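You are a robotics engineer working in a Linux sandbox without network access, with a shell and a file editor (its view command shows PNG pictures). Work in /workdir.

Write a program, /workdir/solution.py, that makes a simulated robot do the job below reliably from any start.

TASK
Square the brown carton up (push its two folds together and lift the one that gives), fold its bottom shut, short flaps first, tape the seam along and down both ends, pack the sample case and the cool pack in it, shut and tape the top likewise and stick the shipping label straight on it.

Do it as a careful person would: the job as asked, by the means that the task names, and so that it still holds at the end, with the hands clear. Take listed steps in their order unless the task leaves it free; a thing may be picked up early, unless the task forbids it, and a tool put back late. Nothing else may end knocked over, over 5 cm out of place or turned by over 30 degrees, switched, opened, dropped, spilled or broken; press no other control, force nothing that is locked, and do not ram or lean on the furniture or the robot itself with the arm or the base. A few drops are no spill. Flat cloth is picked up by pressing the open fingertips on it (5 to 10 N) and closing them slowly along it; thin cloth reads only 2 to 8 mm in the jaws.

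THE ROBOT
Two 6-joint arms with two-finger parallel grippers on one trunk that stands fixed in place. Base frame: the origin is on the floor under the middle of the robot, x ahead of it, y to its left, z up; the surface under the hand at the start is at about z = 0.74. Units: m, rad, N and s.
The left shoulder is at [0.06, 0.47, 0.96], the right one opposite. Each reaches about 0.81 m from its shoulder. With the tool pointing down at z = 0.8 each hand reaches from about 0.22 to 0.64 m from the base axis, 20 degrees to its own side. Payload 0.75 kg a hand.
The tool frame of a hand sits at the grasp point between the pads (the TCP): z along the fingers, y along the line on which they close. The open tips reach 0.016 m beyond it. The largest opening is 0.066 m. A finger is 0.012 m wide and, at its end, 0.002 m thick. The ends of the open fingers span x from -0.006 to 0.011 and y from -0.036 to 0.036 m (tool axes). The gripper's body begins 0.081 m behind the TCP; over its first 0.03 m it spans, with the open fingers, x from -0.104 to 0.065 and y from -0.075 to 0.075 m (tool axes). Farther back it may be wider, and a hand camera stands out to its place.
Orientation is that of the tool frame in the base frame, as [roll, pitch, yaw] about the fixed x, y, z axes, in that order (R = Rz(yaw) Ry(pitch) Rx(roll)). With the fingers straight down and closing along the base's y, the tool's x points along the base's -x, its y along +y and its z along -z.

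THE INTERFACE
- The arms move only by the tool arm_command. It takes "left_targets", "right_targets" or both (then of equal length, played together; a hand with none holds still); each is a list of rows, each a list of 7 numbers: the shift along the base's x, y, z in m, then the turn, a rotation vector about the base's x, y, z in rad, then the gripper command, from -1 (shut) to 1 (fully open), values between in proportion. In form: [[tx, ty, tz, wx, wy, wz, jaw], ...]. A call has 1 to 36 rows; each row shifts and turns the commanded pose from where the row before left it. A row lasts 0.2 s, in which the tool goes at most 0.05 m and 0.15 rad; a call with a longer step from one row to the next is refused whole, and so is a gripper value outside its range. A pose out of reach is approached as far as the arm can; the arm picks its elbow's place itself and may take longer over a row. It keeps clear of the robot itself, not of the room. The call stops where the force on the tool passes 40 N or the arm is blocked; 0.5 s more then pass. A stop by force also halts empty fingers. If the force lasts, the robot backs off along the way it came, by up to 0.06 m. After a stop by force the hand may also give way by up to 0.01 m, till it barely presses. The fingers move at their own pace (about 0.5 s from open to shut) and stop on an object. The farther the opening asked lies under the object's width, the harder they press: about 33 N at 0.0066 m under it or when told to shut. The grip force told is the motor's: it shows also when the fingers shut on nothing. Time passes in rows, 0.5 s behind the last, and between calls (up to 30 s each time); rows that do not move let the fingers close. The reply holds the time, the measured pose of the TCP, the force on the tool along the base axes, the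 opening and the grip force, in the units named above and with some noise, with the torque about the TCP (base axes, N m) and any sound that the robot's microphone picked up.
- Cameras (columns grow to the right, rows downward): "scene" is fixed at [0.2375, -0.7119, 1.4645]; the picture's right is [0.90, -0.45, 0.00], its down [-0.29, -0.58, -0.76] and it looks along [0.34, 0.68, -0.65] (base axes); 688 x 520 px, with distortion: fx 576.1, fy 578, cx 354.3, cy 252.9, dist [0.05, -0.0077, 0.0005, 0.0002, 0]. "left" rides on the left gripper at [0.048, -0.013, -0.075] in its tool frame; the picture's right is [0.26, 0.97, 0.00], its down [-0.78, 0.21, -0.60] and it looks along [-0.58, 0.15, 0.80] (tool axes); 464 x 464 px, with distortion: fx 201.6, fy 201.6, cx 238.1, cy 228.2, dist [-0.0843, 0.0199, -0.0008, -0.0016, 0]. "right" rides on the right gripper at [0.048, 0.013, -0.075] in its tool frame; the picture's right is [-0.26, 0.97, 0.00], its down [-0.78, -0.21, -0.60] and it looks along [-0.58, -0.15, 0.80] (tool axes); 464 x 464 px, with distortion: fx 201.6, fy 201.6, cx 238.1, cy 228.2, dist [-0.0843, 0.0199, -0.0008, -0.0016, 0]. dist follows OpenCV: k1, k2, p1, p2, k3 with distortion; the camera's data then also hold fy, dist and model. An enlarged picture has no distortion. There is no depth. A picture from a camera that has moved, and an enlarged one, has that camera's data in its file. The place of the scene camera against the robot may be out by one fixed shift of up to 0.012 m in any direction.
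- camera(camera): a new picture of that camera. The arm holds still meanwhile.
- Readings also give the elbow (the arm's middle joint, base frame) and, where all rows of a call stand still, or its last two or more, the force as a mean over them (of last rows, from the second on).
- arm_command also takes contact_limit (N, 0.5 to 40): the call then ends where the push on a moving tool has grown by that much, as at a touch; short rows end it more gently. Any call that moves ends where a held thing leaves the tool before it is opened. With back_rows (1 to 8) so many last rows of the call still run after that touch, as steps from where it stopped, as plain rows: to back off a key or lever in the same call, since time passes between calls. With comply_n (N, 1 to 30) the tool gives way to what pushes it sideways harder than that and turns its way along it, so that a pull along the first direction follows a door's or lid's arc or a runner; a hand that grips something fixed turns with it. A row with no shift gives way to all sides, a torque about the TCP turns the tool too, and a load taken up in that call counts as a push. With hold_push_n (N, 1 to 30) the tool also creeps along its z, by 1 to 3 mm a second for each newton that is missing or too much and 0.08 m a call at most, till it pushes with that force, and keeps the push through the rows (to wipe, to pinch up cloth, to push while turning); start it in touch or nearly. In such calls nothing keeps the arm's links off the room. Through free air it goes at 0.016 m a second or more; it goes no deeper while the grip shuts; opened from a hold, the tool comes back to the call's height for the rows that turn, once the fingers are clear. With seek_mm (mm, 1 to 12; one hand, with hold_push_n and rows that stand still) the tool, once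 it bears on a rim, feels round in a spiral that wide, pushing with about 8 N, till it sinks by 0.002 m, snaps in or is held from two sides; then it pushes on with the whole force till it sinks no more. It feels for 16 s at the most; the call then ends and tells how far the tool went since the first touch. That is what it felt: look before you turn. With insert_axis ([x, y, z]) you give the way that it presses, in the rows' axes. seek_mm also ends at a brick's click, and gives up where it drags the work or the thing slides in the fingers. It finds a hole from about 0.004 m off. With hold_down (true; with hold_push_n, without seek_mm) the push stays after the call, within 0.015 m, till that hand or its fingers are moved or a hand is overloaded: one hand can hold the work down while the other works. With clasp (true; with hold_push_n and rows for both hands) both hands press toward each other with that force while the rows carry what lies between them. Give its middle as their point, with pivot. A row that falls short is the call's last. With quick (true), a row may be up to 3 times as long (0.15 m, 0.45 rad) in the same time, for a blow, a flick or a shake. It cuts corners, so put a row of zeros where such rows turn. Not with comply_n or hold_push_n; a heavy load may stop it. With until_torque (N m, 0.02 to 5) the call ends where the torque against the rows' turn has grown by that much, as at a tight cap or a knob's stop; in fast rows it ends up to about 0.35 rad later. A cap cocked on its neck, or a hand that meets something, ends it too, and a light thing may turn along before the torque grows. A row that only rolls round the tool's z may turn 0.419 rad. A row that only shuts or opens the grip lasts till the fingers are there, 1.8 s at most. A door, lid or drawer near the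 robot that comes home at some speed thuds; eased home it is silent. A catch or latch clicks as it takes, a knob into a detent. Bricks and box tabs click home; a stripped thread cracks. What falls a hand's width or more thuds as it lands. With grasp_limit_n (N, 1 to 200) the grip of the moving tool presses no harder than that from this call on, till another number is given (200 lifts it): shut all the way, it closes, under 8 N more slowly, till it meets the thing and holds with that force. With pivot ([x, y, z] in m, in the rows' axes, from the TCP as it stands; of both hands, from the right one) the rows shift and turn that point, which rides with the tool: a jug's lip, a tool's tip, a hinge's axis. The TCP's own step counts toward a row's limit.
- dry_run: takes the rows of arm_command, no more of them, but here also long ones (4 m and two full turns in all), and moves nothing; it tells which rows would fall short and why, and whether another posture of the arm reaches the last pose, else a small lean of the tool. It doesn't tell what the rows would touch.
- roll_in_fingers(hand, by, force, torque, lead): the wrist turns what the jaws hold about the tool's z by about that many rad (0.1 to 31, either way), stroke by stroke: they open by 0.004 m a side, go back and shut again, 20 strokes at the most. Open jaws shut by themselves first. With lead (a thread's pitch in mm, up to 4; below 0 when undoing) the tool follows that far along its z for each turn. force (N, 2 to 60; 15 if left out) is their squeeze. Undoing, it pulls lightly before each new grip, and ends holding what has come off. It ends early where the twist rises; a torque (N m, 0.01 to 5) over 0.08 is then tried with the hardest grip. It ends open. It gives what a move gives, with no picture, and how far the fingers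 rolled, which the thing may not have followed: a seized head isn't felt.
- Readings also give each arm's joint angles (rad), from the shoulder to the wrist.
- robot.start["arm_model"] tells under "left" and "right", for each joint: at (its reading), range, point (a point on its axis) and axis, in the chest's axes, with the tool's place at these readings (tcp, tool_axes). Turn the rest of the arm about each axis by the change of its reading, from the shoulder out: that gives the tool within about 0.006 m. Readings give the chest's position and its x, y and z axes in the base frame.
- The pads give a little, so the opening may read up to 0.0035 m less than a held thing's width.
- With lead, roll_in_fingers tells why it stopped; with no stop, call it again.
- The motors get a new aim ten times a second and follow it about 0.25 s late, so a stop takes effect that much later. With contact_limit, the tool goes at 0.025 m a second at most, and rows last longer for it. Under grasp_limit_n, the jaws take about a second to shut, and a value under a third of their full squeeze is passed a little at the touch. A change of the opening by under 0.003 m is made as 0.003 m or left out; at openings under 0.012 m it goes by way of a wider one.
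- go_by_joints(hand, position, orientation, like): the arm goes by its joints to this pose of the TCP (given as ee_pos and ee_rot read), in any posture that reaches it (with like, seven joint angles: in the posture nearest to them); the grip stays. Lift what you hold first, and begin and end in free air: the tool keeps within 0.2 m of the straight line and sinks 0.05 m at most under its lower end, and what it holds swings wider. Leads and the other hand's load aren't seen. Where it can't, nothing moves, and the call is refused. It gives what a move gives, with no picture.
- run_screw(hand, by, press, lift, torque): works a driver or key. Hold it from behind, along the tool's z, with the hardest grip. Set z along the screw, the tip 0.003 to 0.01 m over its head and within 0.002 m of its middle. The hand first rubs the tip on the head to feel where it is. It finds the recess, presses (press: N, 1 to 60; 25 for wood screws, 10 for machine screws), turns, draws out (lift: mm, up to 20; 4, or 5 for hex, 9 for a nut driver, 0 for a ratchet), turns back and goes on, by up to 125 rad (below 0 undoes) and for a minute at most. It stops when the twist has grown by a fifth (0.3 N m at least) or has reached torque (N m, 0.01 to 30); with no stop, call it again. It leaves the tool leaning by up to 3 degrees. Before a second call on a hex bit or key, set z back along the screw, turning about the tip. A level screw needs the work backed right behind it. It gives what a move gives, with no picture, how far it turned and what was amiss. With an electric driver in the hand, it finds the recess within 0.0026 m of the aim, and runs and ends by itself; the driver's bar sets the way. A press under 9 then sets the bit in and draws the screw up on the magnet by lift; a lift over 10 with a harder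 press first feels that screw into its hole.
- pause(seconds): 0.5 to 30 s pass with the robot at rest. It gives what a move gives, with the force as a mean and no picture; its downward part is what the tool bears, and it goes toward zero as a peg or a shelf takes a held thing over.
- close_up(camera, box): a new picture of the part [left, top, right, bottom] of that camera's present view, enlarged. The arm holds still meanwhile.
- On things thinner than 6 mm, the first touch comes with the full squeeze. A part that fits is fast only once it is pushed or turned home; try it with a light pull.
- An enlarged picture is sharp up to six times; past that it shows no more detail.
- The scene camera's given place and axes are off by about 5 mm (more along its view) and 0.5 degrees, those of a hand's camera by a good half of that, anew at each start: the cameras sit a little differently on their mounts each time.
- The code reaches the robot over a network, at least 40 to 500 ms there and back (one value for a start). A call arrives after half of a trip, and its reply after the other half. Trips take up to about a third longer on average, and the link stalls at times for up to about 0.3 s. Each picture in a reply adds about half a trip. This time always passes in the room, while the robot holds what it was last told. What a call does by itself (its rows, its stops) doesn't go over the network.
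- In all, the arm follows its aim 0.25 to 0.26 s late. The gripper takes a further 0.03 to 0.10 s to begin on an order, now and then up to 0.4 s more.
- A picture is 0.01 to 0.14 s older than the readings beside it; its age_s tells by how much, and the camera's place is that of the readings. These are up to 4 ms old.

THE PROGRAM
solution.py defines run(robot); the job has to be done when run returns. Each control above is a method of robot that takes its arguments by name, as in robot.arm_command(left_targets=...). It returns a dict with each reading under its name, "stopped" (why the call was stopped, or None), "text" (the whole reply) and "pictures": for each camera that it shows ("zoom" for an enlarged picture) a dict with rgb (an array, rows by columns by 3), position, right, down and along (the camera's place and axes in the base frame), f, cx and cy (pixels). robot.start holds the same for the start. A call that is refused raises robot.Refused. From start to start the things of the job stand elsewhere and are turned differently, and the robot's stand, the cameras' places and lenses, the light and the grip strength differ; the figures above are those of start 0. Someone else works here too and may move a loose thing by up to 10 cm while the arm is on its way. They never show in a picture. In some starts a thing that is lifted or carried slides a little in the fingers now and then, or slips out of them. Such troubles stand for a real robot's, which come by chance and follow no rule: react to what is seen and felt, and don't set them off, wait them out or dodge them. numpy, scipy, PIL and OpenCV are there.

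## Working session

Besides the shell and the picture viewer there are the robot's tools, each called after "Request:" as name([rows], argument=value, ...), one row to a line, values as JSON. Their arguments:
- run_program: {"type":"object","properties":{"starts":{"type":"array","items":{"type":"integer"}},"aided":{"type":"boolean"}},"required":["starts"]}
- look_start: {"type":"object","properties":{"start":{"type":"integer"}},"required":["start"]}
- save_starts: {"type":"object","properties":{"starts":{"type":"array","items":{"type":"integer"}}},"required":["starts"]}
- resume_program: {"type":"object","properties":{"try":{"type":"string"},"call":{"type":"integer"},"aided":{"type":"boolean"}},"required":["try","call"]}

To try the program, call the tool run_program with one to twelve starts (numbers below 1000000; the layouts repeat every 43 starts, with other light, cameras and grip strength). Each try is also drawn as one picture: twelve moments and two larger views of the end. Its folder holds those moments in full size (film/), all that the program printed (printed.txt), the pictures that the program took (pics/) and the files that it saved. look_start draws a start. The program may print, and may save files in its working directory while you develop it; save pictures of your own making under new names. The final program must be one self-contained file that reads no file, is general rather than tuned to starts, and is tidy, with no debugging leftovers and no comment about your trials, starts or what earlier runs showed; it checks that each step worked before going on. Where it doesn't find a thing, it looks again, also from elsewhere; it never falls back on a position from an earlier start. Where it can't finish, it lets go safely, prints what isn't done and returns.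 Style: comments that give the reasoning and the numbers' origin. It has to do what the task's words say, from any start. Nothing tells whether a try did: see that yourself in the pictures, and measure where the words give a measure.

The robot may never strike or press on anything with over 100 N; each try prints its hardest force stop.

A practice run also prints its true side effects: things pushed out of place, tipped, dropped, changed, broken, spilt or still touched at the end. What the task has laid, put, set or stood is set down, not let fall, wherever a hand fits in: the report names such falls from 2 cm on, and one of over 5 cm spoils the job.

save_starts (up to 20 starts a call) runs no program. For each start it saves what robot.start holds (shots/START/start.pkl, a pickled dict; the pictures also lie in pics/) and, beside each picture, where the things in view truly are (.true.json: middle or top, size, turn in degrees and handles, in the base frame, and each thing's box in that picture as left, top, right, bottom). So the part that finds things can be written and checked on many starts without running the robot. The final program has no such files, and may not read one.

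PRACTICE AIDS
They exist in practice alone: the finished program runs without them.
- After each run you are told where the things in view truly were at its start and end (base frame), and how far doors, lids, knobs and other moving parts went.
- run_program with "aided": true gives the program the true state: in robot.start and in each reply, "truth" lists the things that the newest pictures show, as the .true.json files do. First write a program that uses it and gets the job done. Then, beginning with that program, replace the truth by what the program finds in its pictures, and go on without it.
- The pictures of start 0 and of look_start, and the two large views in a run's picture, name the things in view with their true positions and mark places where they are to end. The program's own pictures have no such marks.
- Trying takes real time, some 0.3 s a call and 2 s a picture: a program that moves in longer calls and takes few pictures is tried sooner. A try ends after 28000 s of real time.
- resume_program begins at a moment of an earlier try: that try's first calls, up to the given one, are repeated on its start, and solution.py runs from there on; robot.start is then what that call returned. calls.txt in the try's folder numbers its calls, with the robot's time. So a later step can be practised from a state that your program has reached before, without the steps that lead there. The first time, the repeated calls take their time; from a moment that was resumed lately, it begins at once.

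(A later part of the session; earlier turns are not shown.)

```bash
cd /workdir && cat src/70_tape.py src/75_label.py
```

```text
# ---------------------------------------------------------------- taping
# The gun stands on its edge in the plane of the seam and is drawn toward the robot: up the far wall, along the top,
# down the near wall. Its slope is the angle by which the handle leans from the upright toward the robot.

# Whenever it slips, its weight swings it the same way out of its plane, so it is taken askew the other way.
GUN_PLANE = lean(0, 0, -1)
GUN_GRASP = Pose(V(-0.042, -0.017, -0.008), GUN_PLANE @ ry(rad(9)), SHUT)
# How far it may slip in the fingers (tool axes): anyhow, and at work, where it keeps to its plane.
GUN_SLIP = (0.005, 0.0005, 0.003, 0.02, 0.1, 0.12)
GUN_CREEP = (0.005, 0.0005, 0.001, 0.01, 0.006, 0.12)
ROLLER = 0.0124
WALL = LENGTH / 2 + BOARD + ROLLER      # where the roller's axis is when it touches a short wall
TOP = BOARD / 2 + ROLLER                # and when it touches the shut long flaps
# The gun's slope at each short wall. With less, the shoulder cannot lift it at the far one, and the blade scrapes the near one.
SLOPE = {FAR: 0, NEAR: 55}


def standing_up(lying, turn):
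    """Poses that stand the gun on its edge while its nose rests on the table; lifted flat, it pivots in the fingers.
    It keeps leaning to its plate, to land on that if it slips. A turn about the nose keeps the wrist off its limit."""
    nose, roller = Gun.roller - 0.029 * Z, drum(*Gun.roller[:2], 0.012, -0.029, 0.026)
    poses = [Pose(lying @ nose - R @ nose, R) for f in np.linspace(0, 1, 7)
             for R in [lying.R @ rz(rad(turn * f)) @ ry(rad(40 * f)) @ rx(rad(62 * f))]]
    return [pose.but(shift=(TABLE - (pose @ roller)[:, 2].min()) * Z) for pose in poses]


def gun_ways(lying, grasp):
    return {turn: [pose @ grasp for pose in poses + [poses[-1].but(shift=0.1 * Z)]]
            for turn in (0, -15, -30, -45, -60) for poses in [standing_up(lying, turn)]}


class Taping(Packing):
    gun_place = None        # where the gun belongs, while it is away from there
    bias = ZERO             # where the roller is reckoned to be less where it is, in the axes of the rim

    def hold_gun(self, grasp, lifted):
        self.hold('right', self.gun, grasp, 3.0 if lifted else 2.0, 0.03 * X if lifted else grasp.p, Gun.roller)

    def take_gun(self):
        gun, take = self.gun, GUN_GRASP.but(jaw=jaw_for(0.05))
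        turn = self.approach(gun, lambda: gun.pose, ('right', 'scene'), bend=1, right={
            turn: [take.but(shift=0.1 * Z), take] + [gun.pose.inv() @ pose for pose in way[::2] + way[-1:]]
            for turn, way in gun_ways(gun.pose, GUN_GRASP).items()})['right']
        self.settle(dict(right=gun.pose @ take.but(shift=0.05 * Z)))
        self.confirm(gun, ('right', 'scene'))
        self.ease('right', gun.pose @ take)
        self.grip('right', SHUT)
        self.check_grip('right', gun)
        self.gun_place, way = self.gun_place or gun.pose, gun_ways(gun.pose, GUN_GRASP)[turn]
        self.hold_gun(GUN_GRASP, False)
        self.move(dict(right=way[:-1]), step=0.02, turn=0.08)
        self.hold_gun(GUN_GRASP, True)
        self.move(dict(right=way[-2].but(shift=0.04 * Z)))
        self.check_gun(GUN_SLIP)

    def check_gun(self, spread):
        if not self.measure_held('right', spread) or abs(rotvec(GUN_PLANE.T @ self.arm['right'].held[1].R)[1]) > rad(16):
            raise Trouble('the tape gun has slipped out of its plane')

    def return_gun(self):
        gun, arm = self.gun, self.arm['right']
        if self.gun_place and not arm.held:
            self.find(gun)
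            if apart(gun.pose, self.gun_place) > 0.035:
                self.take_gun()
        if self.gun_place and arm.held:
            rated = {turn: self.rate('right', way[::-2]) for turn, way in gun_ways(self.gun_place, arm.held[1]).items()}
            turn = max(rated, key=lambda turn: min(rated[turn][0], 0.15))
            self.travel('right', gun_ways(self.gun_place, arm.held[1])[turn][-1], rated[turn][1])
            self.measure_held('right', GUN_SLIP)
            way = gun_ways(self.gun_place, arm.held[1])[turn][-2::-1]
            self.settle(dict(right=way[0].but(shift=0.02 * Z)))
            self.move(dict(right=way[0]), step=0.005)
            self.hold_gun(arm.held[1], False)
            self.move(dict(right=way[1:]), step=0.02, turn=0.08)
            self.release('right', 0.055)
            gun.put(self.gun_place)
            self.move(dict(right=self.goal('right').but(shift=0.1 * Z)))
            self.find(gun, ('right', 'scene'))
            if apart(gun.pose, self.gun_place) > 0.035:
                raise Trouble('the tape gun is not back in its place')
        self.gun_place = None

    def gun_at(self, x, z, slope, push=(0, 0), twist=0):
        """The tool's pose for the roller's axis at (x, z) from the rim, twisted on about the grip by some degrees.
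        A gun that has slipped out of its plane is turned back into it as far as the wrist allows."""
        arm, rim = self.arm['right'], self.carton.rim
        seam = placed(*(rim @ (V(x, 0, z) + self.bias)), np.clip(rim.yaw, rad(-5), 0))
        gun, slip = seam.R @ ry(-rad(slope)) @ np.column_stack([-Z, X, -Y]), rotvec(arm.held[1].R @ GUN_PLANE.T)
        for share in (1, 0.66, 0.33, 0):
            R = gun @ rot(slip * V(share, share, 1)) @ GUN_PLANE
            pose = Pose(seam.p - R @ (arm.held[1].inv() @ Gun.roller), rot(seam.R @ Y * rad(twist)) @ R, SHUT,
                        seam.R @ V(push[0], 0, push[1]))
            if arm.follow([pose], arm.q)[1] > 0.04:
                break
        return pose

    def wall_force(self, wall, idle):
        """How hard the roller presses on a short wall, from the wrist's torque and the roller's lever below the grip."""
        arm = self.arm['right']
        return OUTWARD[wall][0] * (idle - self.twist('right')) / -(self.gun_at(0, 0, SLOPE[wall]).R @ arm.point)[2]

    def find_wall(self, wall, z):
        """Bring the roller up to a short wall until it presses with 1 N, and reckon from there. Tells the idle torque."""
        end, arm = OUTWARD[wall][0], self.arm['right']
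        self.settle(dict(right=self.gun_at(end * (WALL + 0.014), z, SLOPE[wall])), step=0.008)
        idle = self.twist('right')
        for gap in np.arange(0.011, -0.018, -0.003):
            pose = self.gun_at(end * (WALL + gap), z, SLOPE[wall])
            self.move(dict(right=pose))
            force = self.wall_force(wall, idle)
            if force > 1:
                # The pads give by 2 mm a newton.
                lag = self.read('right') @ arm.point - pose @ arm.point
                self.bias = self.bias + X * (end * (gap + 0.002 * force) + lag[0])
                return idle
        raise Trouble('the roller does not meet the carton')

    def roll_on_wall(self, wall, heights):
        """Press the roller on a short wall and roll through the heights. The tape takes from 4 N on, and the handle
        gives in the fingers by up to 25 degrees, so the hand twists on until the roller presses with 5 N. The soft arm
        is kept in its place meanwhile, and with it the roller. Tells the least force, and the last twist and shift."""
        end, idle, twist, shift, forces, paying_out = OUTWARD[wall][0], self.find_wall(wall, heights[0]), 0, ZERO, [], False
        for z in heights:
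            for push in [5] * 2 if forces else [2, 4] + [5] * 10:
                pose = self.gun_at(end * WALL, z, SLOPE[wall], (-end * push, 0), end * twist)
                self.move(dict(right=pose.but(shift=shift)), step=0.005, turn=0.06)
                shift = np.clip(shift + 0.7 * (pose.p - self.read('right').p), -0.012, 0.012)
                force, paying_out = self.wall_force(wall, idle), paying_out or self.heard('rip')
                if force > 4.9 or twist >= 28:
                    break
                if force < 1.5 and twist > 7:
                    raise Trouble('the roller has come off the wall')
                twist += 1.5 if push < 5 or forces else 3
            forces.append(force)
        if not paying_out:
            raise Trouble('no tape is heard coming off the roll')
        return min(forces), end * twist, shift

    def roll_on_top(self, stops, level):
        """A millimetre makes 2 N here, so the level is taken from where the hand comes to rest."""
        for x in stops:
            pose = self.gun_at(x, level, 3, (0, -10))
            self.move(dict(right=pose), step=0.008)
            level += self.read('right').p[2] - pose.p[2]
            if abs(level - TOP) > 0.012:
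                raise Trouble('the roller is not on the carton')
        return level

    def run_tape(self):
        carton, at = self.carton, self.gun_at
        tilt = 48 if carton.stance == 'legs' else 42

        def straddle(z, force=0, back=0):
            return carton.rim @ tip_at(V(-0.078, 0, z + 0.006 * np.sin(rad(tilt))), lean(tilt, -28), OPEN, V(back, 0, -force))

        def beside(z, force=0, y=0.05):
            return carton.rim @ tip_at(V(0.02, y, z + 0.0045), lean(48, -75, -1), SHUT, -force * Z)

        def go(step, **ways):
            self.move(ways, step=step, turn=0.06)

        # With a finger on each, the left hand holds the long flaps shut and the carton in its place.
        self.approach(carton, lambda: carton.rim, ('scene', 'left'), left={0: [carton.rim.inv() @ straddle(z) for z in (0.1, 0)]})
        self.settle(dict(left=straddle(0.055)))
        go(0.005, left=[straddle(z, force) for z, force in ((0.025, 3), (0.012, 6), (0.003, 8), (0.002, 14))])
        if self.read('left').p[2] > self.goal('left').p[2] + 0.008:
            raise Trouble('the long flaps do not shut')
        carton.expect(upper=(90, 1))
        self.confirm(carton, ('scene', 'left'))
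        go(0.005, left=self.goal('left').but(push=carton.rim.R @ V(3, 0, -14)))

        # The hanging gun sags by 4 mm less than the arm's model says.
        self.bias = V(0, 0, -0.004)
        way = [at(0.145, -0.04, 0).but(shift=-0.1 * Y), at(0.14, -0.05, 0), at(WALL, -0.05, 0, twist=20), at(WALL, 0, 0, twist=20),
               at(0.1, TOP, 0), at(-0.1, TOP, 3), at(-0.13, TOP, 55), at(-0.125, -0.06, 55, twist=-20), at(-WALL, -0.06, 28)]
        self.travel('right', way[0], self.rate('right', way, [carton])[1])
        self.settle(dict(right=at(0.142, -0.055, 0)), step=0.015)
        self.check_gun(GUN_SLIP)
        far, _, _ = self.roll_on_wall(FAR, np.linspace(-0.052, -0.006, 4))

        # The roller cannot climb round an edge under load, so it is lifted round.
        go(0.005, right=[at(WALL, -0.003, 0), at(WALL, TOP + 0.008, 0)], left=self.goal('left').but(push=-14 * Z))
        self.check_gun(GUN_SLIP)
        self.settle(dict(right=at(0.093, TOP + 0.008, 0)))
        level = self.roll_on_top((0.093, 0.093, 0.09, 0.06, 0.03, 0, -0.035), TOP)

        # The tape holds the flaps now; the left hand makes way and holds the carton from the side.
        self.move(dict(left=[straddle(0.002), straddle(0.04), straddle(0.08).but(shift=0.14 * Y, jaw=SHUT)]))
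        way = [beside(0.08, y=0.13), beside(0.02), beside(0)]
        self.travel('left', way[0], self.rate('left', way, [carton])[1])
        self.settle(dict(left=way[1]))
        go(0.005, left=[beside(0.002), beside(0.002, 16)])
        level = self.roll_on_top((-0.07, -0.097), level)
        go(0.005, right=[at(-0.097, level, 3), at(-0.102, level + 0.006, 3)])
        self.bias = self.bias + (level - TOP) * Z
        go(0.03, right=[at(-0.115, TOP + 0.008, 35), at(-0.133, TOP, 55)])
        self.check_gun(GUN_CREEP)
        near, twist, shift = self.roll_on_wall(NEAR, np.linspace(-0.013, -0.06, 4))

        # Raising the handle brings the blade against the wall.
        for slope in (42, 36, 30, 25, 20):
            if not self.heard('snap'):
                go(0.03, right=at(-WALL, -0.06, slope, (3, 0), twist + 2).but(shift=shift))
        go(0.015, right=at(-0.15, -0.05, 30))
        if min(far, near) < 4.2:
            raise Trouble('the tape has not been pressed on the end walls')

    def tape_seam(self):
        if self.arm['right'].held:      # a run that went wrong may have wrenched it in the fingers
            self.return_gun()
        self.bring(self.on_table(BENCH), 0.018, 6)
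        self.take_gun()
        self.run_tape()
        self.let_go()


# ---------------------------------------------------------------- the label

LABEL_CORNER = V(-0.049, 0.038, 0)
# Lengthwise on the left long flap, as the leaflet shows it, in the axes of the rim.
LABEL_PLACE = placed(0, 0.02, BOARD / 2, 0)
PEELING = ((-0.005, 0.012), (-0.015, 0.03), (-0.03, 0.07), (-0.04, 0.11))
# The far end droops and lands first; drawing back as the hand sinks lays the rest without a buckle.
LAYING = ((0.013, 0.1), (0.013, 0.055), (0.012, 0.036), (0.005, 0.025), (0.001, 0.014))


def label_pinch(pitch, azimuth):
    """The left fingers above and below the label's near left corner, which overhangs the feeder."""
    return Pose(LABEL_CORNER, lean(90 - pitch, azimuth) @ rz(SQUARE), SHUT)


def dab(x, y, z, force=0):
    return LABEL_PLACE @ tip_at(V(x, y, z + 0.002), lean(30, 90), SHUT, -force * Z)


class Labelling(Taping):
    label_laid = False

    def see_label(self, expected, spread, views):
        """Where the label is, if it shows near its expected pose; spread is in its own axes."""
        fit = Fit(lambda d: self.label.shape_at(expected @ nudged(d)), np.zeros(6), spread, views)
        return expected @ nudged(fit.x) if fit.share > Label.least_share and fit.met > 20 else None

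    def laying(self, grasp):
        return [self.carton.rim @ LABEL_PLACE @ grasp.but(shift=V(x, 0, z)) for x, z in LAYING]

    def peel_label(self):
        label = self.label

        def way(pitch, azimuth):
            pinch = label_pinch(pitch, azimuth).but(jaw=jaw_for(0.03))
            back = pinch.but(shift=-0.04 * pinch.R[:, 2])
            return [back.but(shift=0.06 * Z), back, pinch] + [pinch.but(shift=V(x, 0, z), jaw=SHUT) for x, z in PEELING]

        pitch, azimuth = self.fetch('left', label, {(p, a): (way(p, a), self.laying(label_pinch(4, a)))
                                                    for a in (-75, -60, -45, -30) for p in (10, 16, 22)})
        self.settle(dict(left=label.pose @ way(pitch, azimuth)[1]))
        self.confirm(label, ('scene', 'left'))
        way = [label.pose @ pose for pose in way(pitch, azimuth)]
        self.settle(dict(left=way[2]), step=0.01)
        self.grip('left', SHUT, 20)
        self.hold('left', Label(label.name), label_pinch(4, azimuth), 0, point=LABEL_CORNER)
        self.move(dict(left=way[3:]), step=0.006)

    def lay_label(self):
        """The right hand pins the label's far end before the left one lets go."""
        carton, (_, grasp) = self.carton, self.arm['left'].held
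        way = self.laying(grasp)
        self.travel('left', way[0], self.rate('left', way, [carton])[1])
        self.confirm(carton, ('scene', 'right'))
        self.settle(dict(left=self.laying(grasp)[1]))
        views = [self.view(name) for name in ('scene', 'right')]
        if self.see_label(self.label.pose, [0.005] * 3 + [0.02] * 3, views):
            self.release('left', 0.03)
            raise Trouble('the label has not come off its feeder')
        self.move(dict(left=self.laying(grasp)[2:]), step=0.004)
        way = [carton.rim @ pose for pose in (dab(0.045, 0, 0.06), dab(0.045, 0, 0), dab(-0.045, 0, 0))]
        self.travel('right', way[0], self.rate('right', way, [carton])[1])
        self.settle(dict(right=way[1].but(shift=0.015 * Z)))
        self.move(dict(right=[way[1], way[1].but(push=-6 * Z)]), step=0.005)
        self.release('left', 0.012)
        self.label_laid, pose = True, self.goal('left')
        self.move(dict(left=[pose.but(shift=-0.05 * pose.R[:, 2]), pose.but(shift=0.05 * Z - 0.1 * pose.R[:, 2])]), step=0.008)
        self.move(dict(right=[way[1], way[1].but(shift=0.008 * Z)]), step=0.008)

    def press_label(self):
        """Stroking would drag the carton along, so the label is dabbed down strip by strip."""
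        way = [dab(x, 0, z, force) for x in np.linspace(0.045, -0.05, 7) for z, force in ((0.008, 0), (0, 0), (0, 6), (0, 0), (0.008, 0))]
        self.move(dict(right=[self.carton.rim @ pose for pose in way[5:] + [dab(-0.05, -0.05, 0.08)]]), step=0.008)

    def label_carton(self):
        if not self.label_laid:
            self.find(self.carton)
            if not self.arm['left'].held:
                self.peel_label()
            self.lay_label()
            self.press_label()
        self.rest(*HANDS)
        [self.view(name) for name in CAMERAS]
```

```bash
cd /workdir && cat src/10_math.py src/20_motion.py
```

```text
import re
from contextlib import suppress
from functools import partial
from itertools import product

import cv2
import numpy as np
from scipy.linalg import block_diag
from scipy.spatial.distance import cdist
from scipy.spatial.transform import Rotation

rad, deg = np.radians, np.degrees
HANDS = ('left', 'right')
TABLE = 0.74


class Trouble(Exception):
    """A step cannot be done or did not work."""


# ---------------------------------------------------------------- geometry

def V(*a):
    return np.array(a, float)


X, Y, Z = np.eye(3)
ZERO = V(0, 0, 0)


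def norm(v):
    return float(np.linalg.norm(v))


def unit(v):
    return np.asarray(v, float) / np.linalg.norm(v)


def rot(v):
    return cv2.Rodrigues(np.asarray(v, float))[0]


def rotvec(R):
    return Rotation.from_matrix(R).as_rotvec()


def rx(a):
    return rot(a * X)


def ry(a):
    return rot(a * Y)


def rz(a):
    return rot(a * Z)


def wrap(a, period=2 * np.pi):
    return (a + period / 2) % period - period / 2


def frame(z, x=None, y=None):
    """Axes with the given z, and x (or y) as near to the given one as possible."""
    z = unit(z)
    if x is None:
        x = np.cross(y, z)
    x = unit(x - z * (x @ z))
    return np.column_stack([x, np.cross(z, x), z])


class Pose:
    """A place and its axes. As a hand's target it also holds the jaw command (None: as before)
    and the force with which the hand is to push."""

    def __init__(self, p, R, jaw=None, push=ZERO):
        self.p, self.R, self.jaw, self.push = np.asarray(p, float), R, jaw, push

    def __matmul__(self, o):
        if isinstance(o, Pose):
            return Pose(self.p + self.R @ o.p, self.R @ o.R, o.jaw, self.R @ o.push)
        return self.p + np.asarray(o, float) @ self.R.T

    def inv(self):
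        return Pose(-self.R.T @ self.p, self.R.T)

    def but(self, shift=ZERO, jaw=None, push=None):
        return Pose(self.p + shift, self.R, self.jaw if jaw is None else jaw, self.push if push is None else push)

    def toward(self, o, f):
        return Pose(self.p + f * (o.p - self.p), rot(f * rotvec(o.R @ self.R.T)) @ self.R, o.jaw,
                    self.push + f * (o.push - self.push))

    @property
    def yaw(self):
        return float(np.arctan2(self.R[1, 0], self.R[0, 0]))


def placed(x, y, z, yaw):
    return Pose(V(x, y, z), rz(yaw))


def nudged(d):
    """A small shift and turn, given as six numbers."""
    return Pose(d[:3], rot(d[3:]))


def lean(tilt, azimuth, camera=1):
    """Tool axes tilted from straight down toward an azimuth (degrees), the camera on the upper (1) or lower side."""
    return rz(rad(azimuth)) @ ry(np.pi - rad(tilt)) @ rz(np.pi * (camera > 0))


def dense(way, parts=3):
    return [a.toward(b, k / parts) for a, b in zip(way, way[1:]) for k in range(parts)] + [way[-1]]


def jaw_for(width):
    return 2 * width / 0.066 - 1


# ---------------------------------------------------------------- the arms

# Link lengths as robot.start['arm_model'] gives them; with all joints at zero the arm points straight up.
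UPPER, ELBOW_OFFSET, FOREARM, HAND = 0.3, 0.0595, 0.3, 0.1998
# The elbow is kept from stretching, as the joints' friction then reads as a force that stops the arm.
Q_LOW = V(-3.05, -1.81, 0.8, -3.05, -1.83, -3.05)
Q_HIGH = V(3.05, 1.22, 3.10, 3.05, 2.19, 3.05)
# How far each joint trails its aim, measured as command less reading: by friction (rad), by the arm's own
# weight (rad per m of lever) and under a load (rad per N m). The shoulder's friction grows with what it bears.
FRICTION = V(0.002, 0.001, 0.0085, 0.0045, 0.0045, 0.0035)
LOAD_FRICTION = V(0, 0.72, 0, 0, 0, 0)
SAG = V(0, 0.036, 0.029, 0.08, 0.06, 0)
GIVE = V(0.015, 0.0042, 0.0042, 0.025, 0.008, 0.08)
TIP = 0.016
SHUT, OPEN = -1.0, 1.0


def tip_at(p, R, jaw=SHUT, push=ZERO):
    """The tool pose that has the fingertips at p."""
    return Pose(p - TIP * R[:, 2], R, jaw, push)


def touching(p, normal, R, jaw=SHUT, push=ZERO):
    """The same, with the nearer corner of the tips on a surface through p. They reach 9 mm toward the camera."""
    corner = min((x * R[:, 0] for x in (-0.0012, 0.0088)), key=lambda c: c @ normal)
    return tip_at(p - normal * (corner @ normal), R, jaw, push)


def flipped(q):
    """The other posture of the wrist that gives the same pose."""
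    return wrap(q * V(1, 1, 1, 1, -1, 1) + V(0, 0, 0, np.pi, 0, np.pi))


class Arm:
    """Kinematics of one arm, and what it was last told."""

    def __init__(self, name):
        self.name = name
        self.side = 1 if name == 'left' else -1
        self.shoulder = V(0.06, 0.47 * self.side, 0.96)
        self.sign = V(-self.side, 1, 1, -self.side, 1, -self.side)
        self.goal = self.command = self.q = None
        self.drag = np.zeros(6)        # the way each joint last turned, -1 to 1
        self.load = (0.0, ZERO)        # weight held, and where in tool axes
        self.held = None               # the thing held, and the tool's pose in its axes
        self.point = TIP * Z           # what the hand pushes with, in tool axes
        self.fault = np.zeros(15)      # what the readings miss: joint offsets, a shift of the arm, a nudge of the tool

    def tool(self, q, fault=None):
        """Where the tool truly is at these joint readings."""
        fault = self.fault if fault is None else fault
        return (self.chain(q + fault[:6])[0] @ nudged(fault[9:])).but(shift=fault[6:9])

    def chain(self, q):
        """The tool's pose as it is read, with a point and the axis of each joint."""
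        a = q * self.sign
        R0 = rz(a[0])
        R2 = R0 @ ry(a[1] + a[2])
        R3 = R2 @ rz(a[3])
        R = R3 @ ry(a[4]) @ rz(a[5])
        elbow = self.shoulder + R0 @ ry(a[1]) @ V(ELBOW_OFFSET, 0, UPPER)
        wrist = elbow + FOREARM * R2[:, 2]
        points = V(self.shoulder, self.shoulder, elbow, wrist, wrist, wrist)
        axes = V(Z, R0[:, 1], R0[:, 1], R2[:, 2], R3[:, 1], R[:, 2]) * self.sign[:, None]
        return Pose(wrist + HAND * R[:, 2], R), points, axes

    def solve(self, pose, near=None):
        """Joint readings for a true pose: those nearest to near, else with the wrist bent forward."""
        pose, offsets = pose.but(shift=-self.fault[6:9]) @ nudged(self.fault[9:]).inv(), self.fault[:6]
        return self.unchain(pose, None if near is None else near + offsets) - offsets

    def unchain(self, pose, near):
        d = pose.p - HAND * pose.R[:, 2] - self.shoulder
        upper, offset = np.hypot(UPPER, ELBOW_OFFSET), np.arctan2(ELBOW_OFFSET, UPPER)
        bend = np.arccos(np.clip((d @ d - upper ** 2 - FOREARM ** 2) / (2 * upper * FOREARM), -1, 1))
        lean = np.arctan2(np.hypot(d[0], d[1]), d[2]) - np.arctan2(FOREARM * np.sin(bend), upper + FOREARM * np.cos(bend))
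        waist = np.arctan2(d[1], d[0])
        M = (rz(waist) @ ry(lean + bend)).T @ pose.R
        q = self.sign * V(waist, lean - offset, bend + offset, np.arctan2(M[1, 2], M[0, 2]),
                          np.arccos(np.clip(M[2, 2], -1, 1)), np.arctan2(M[2, 1], -M[2, 0]))
        if near is None:
            return q
        both = [near + wrap(c - near) for c in (q, flipped(q))]
        return min(both, key=lambda c: norm(c - near))

    def follow(self, poses, q=None):
        """Joint angles along a path, and the least margin (rad) to a joint's end and to the straight wrist,
        where the forearm would have to spin."""
        qs = []
        for pose in poses:
            q = self.solve(pose, q)
            qs.append(q)
        qs = np.array(qs)
        return qs, min((qs - Q_LOW).min(), (Q_HIGH - qs).min(), np.abs(qs[:, 4]).min() - 0.15)

    def bend(self, q, push):
        """How far the soft joints give way under the arm's weight, its load and a push."""
        pose, points, axes = self.chain(q)

        def torque(at, force):
            return (np.cross(at - points, force) * axes).sum(1)

        weight, where = self.load
        return (SAG * torque(points[4] + 0.08 * pose.R[:, 2], Z)
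                + GIVE * (torque(pose @ self.point, push) + torque(pose @ where, weight * Z)))

    def stiffness(self):
        """Force per shift at the point that the hand pushes with."""
        _, points, axes = self.chain(self.q)
        J = np.cross(axes, self.goal @ self.point - points).T
        return np.linalg.inv(J * GIVE @ J.T)

    def aim(self, q, drag, push):
        """The pose to command so that the joints come to rest at q while the hand pushes as asked."""
        bend = self.bend(q, push)
        return self.chain(q + bend + (FRICTION + LOAD_FRICTION * np.abs(bend)) * drag)[0]


class Rig:
    """Moves the hands through true, absolute poses."""

    def __init__(self, robot):
        self.robot, self.reply = robot, robot.start
        self.arm = {h: Arm(h) for h in HANDS}
        for h, arm in self.arm.items():
            arm.q = self.joints(h)
            arm.command = arm.goal = self.raw(h).but(jaw=OPEN)

    def call(self, name, **args):
        try:
            reply = getattr(self.robot, name)(**args)
        except self.robot.Refused as refusal:
            raise Trouble('%s was refused: %s' % (name, refusal)) from None
        if 'left_ee_pos' in reply:
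            self.reply = reply
        return reply

    def raw(self, h):
        return Pose(self.reply[h + '_ee_pos'], Rotation.from_euler('xyz', self.reply[h + '_ee_rot']).as_matrix())

    def read(self, h):
        return self.arm[h].tool(self.joints(h))

    def joints(self, h):
        return np.delete(self.reply[h + '_joint angles'], 2)

    def twist(self, h):
        return V(*self.reply[h + '_wrist_torque']) @ self.raw(h).R[:, 2]

    def width(self, h):
        return self.reply[h + '_grip_width']

    def heard(self, sound):
        return bool(re.search('heard:.*' + sound, self.reply['text']))

    def goal(self, h):
        return self.arm[h].goal

    def move(self, ways, step=0.03, turn=0.11, **options):
        """Each hand goes through its list of poses, the hands in step with each other."""
        ways = {h: [w] if isinstance(w, Pose) else list(w) for h, w in ways.items()}
        paths = {h: [self.goal(h)] for h in ways}
        for i in range(max(map(len, ways.values()))):
            legs = {}
            for h, way in ways.items():
                a, b = paths[h][-1], way[min(i, len(way) - 1)]
                legs[h] = a, b if b.jaw is not None else b.but(jaw=a.jaw)
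            rows = max(max(norm(b.p - a.p) / step, norm(rotvec(b.R @ a.R.T)) / turn, norm(b.push - a.push) / 3)
                       for a, b in legs.values())
            rows = max(1, int(np.ceil(rows - 1e-6)))
            for h, (a, b) in legs.items():
                paths[h] += [a.toward(b, k / rows) for k in range(1, rows + 1)]
        plans = {h: self.plan(self.arm[h], path[1:]) for h, path in paths.items()}
        done, count = 0, len(next(iter(paths.values()))) - 1
        while done < count:
            reply = self.call('arm_command', **options,
                              **{h + '_targets': [s[0] for s in plan[done + 1:done + 37]] for h, plan in plans.items()})
            why = reply['stopped'] or ' '.join(line for line in reply['text'].split('\n') if 'out of reach' in line)
            row = re.search(r'row (\d+)', why)
            done = min(count, done + (int(row[1]) if row else 36))
            for h, plan in plans.items():
                arm = self.arm[h]
                _, arm.command, arm.goal, arm.q, arm.drag = plan[done]
            if 'measured one' in why:
                # Both commands have been reset to where the hands were, and the arms have sagged from there.
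                for arm in self.arm.values():
                    arm.drag = -np.sign(arm.bend(arm.q, ZERO))
                self.trim(*HANDS)
            elif reply['stopped']:
                self.trim(*plans)
            # Card that slides off a fingertip counts as a held thing lost, too.
            if 'left the tool' in why and not any(self.arm[h].held for h in ways):
                return self.move({h: path[done:] for h, path in paths.items()}, step, turn, **options)
            # A row that falls short ends the call, but a near miss does no harm.
            shortfalls = re.findall(r'short by ([\d.]+) m and ([\d.]+) rad', why)
            if reply['stopped'] or any(float(m) > 0.012 or float(a) > 0.1 for m, a in shortfalls):
                raise Trouble(why)

    @staticmethod
    def plan(arm, path):
        q, drag, command = arm.q, arm.drag, arm.command
        plan = [(None, command, arm.goal, q, drag)]
        for pose in path:
            before, q = q, arm.solve(pose, q)
            drag = np.clip(drag + (q - before) / 0.004, -1, 1)
            aim = arm.aim(q, drag, pose.push)
            shift, turn = aim.p - command.p, rotvec(aim.R @ command.R.T)
            shift *= min(1, 0.0499 / (norm(shift) + 1e-9))
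            turn *= min(1, 0.1499 / (norm(turn) + 1e-9))
            command = Pose(command.p + shift, rot(turn) @ command.R)
            plan.append(([*map(float, shift), *map(float, turn), float(pose.jaw)], command, pose, q, drag))
        return plan

    def trim(self, *hands):
        """Take the hand as being just where it was meant to be. Rows are relative, so the moves that follow
        make up for whatever it was off by."""
        for h in hands:
            arm = self.arm[h]
            arm.goal = self.read(h).but(jaw=arm.goal.jaw, push=ZERO)
            arm.q = arm.solve(arm.goal, self.joints(h))
            arm.command = arm.aim(arm.q, arm.drag, ZERO)

    def settle(self, targets, within=0.0015, **options):
        """Move through free air, and correct what the readings show to be left over."""
        self.move(targets, **options)
        ends = {h: w if isinstance(w, Pose) else w[-1] for h, w in targets.items()}
        for _ in range(2):
            off = {h: end for h, end in ends.items() if norm(self.read(h).p - end.p) > within}
            if not off:
                break
            self.trim(*off)
            self.move(off)

    def bear(self, ways, most, jam=0.022):
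        """Follow paths against a load that is not well known: after each leg the hands push harder or less hard,
        by what they lag, up to most newtons on top of what was planned. Gives up where a hand lags as if jammed."""
        extra = {h: ZERO for h in ways}
        for legs in zip(*ways.values()):
            self.move({h: leg.but(push=leg.push + extra[h]) for h, leg in zip(ways, legs)}, step=0.008)
            for h, leg in zip(ways, legs):
                arm = self.arm[h]
                lag = leg @ arm.point - self.read(h) @ arm.point
                if norm(lag) > jam:
                    raise Trouble('the %s hand is held up' % h)
                extra[h] = extra[h] + 0.6 * arm.stiffness() @ lag
                extra[h] *= min(1, most / (norm(extra[h]) + 1e-9))

    def ease(self, h, pose):
        """Go where the way should be free, in legs so short that running into something presses only lightly."""
        start = self.goal(h)
        self.bear({h: dense([start, pose], int(norm(pose.p - start.p) / 0.012) + 1)[1:]}, 0, jam=0.008)
        self.settle({h: pose})

    def feel(self, poses):
        """Come down on what lies within a centimetre of where each pose expects it, and tell how much higher it lies.
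        The force is too uncertain to show a light touch, but the fingertips no longer follow."""
        heights, sinking = {h: np.inf for h in poses}, list(poses)
        for z in np.arange(0.006, -0.015, -0.0025):
            self.move({h: poses[h].but(shift=z * Z) for h in sinking}, step=0.004)
            before, heights = heights, {h: (self.read(h) @ (TIP * Z) - poses[h] @ (TIP * Z))[2] for h in poses}
            sinking = [h for h in sinking if before[h] - heights[h] > 0.001 or heights[h] < z + 0.001]
            if not sinking:
                return heights
        raise Trouble('the %s hand does not come down on anything' % sinking[0])

    def swing(self, h, qs, jaw):
        """Go through free air by a close series of joint angles. Rows cannot take the wrist through its straight
        position, so the robot's own joint move is used for that stretch."""
        arm, way = self.arm[h], []
        for q in qs:
            if abs(q[4]) < 0.2 and q is not qs[-1]:
                continue
            if q[4] * (way[-1] if way else arm.q)[4] > 0:
                way.append(q)
                continue
            if way:
                self.move({h: [arm.tool(w).but(jaw=jaw) for w in way]}, step=0.048, turn=0.145)
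            raw, way = arm.chain(q)[0], []
            self.call('go_by_joints', hand=h, position=raw.p.tolist(), like=np.insert(q, 2, 0).tolist(),
                      orientation=Rotation.from_matrix(raw.R).as_euler('xyz').tolist())
            arm.q, arm.command, arm.goal, arm.drag = q, raw, arm.tool(q).but(jaw=arm.goal.jaw), np.zeros(6)
        self.move({h: [arm.tool(w).but(jaw=jaw) for w in way or [arm.q]]}, step=0.048, turn=0.145)

    def grip(self, h, jaw, most=200):
        """A row that only moves the fingers lasts until they are there."""
        self.move({h: self.goal(h).but(jaw=jaw)}, grasp_limit_n=most)

    def pause(self, seconds):
        self.call('pause', seconds=seconds)
```

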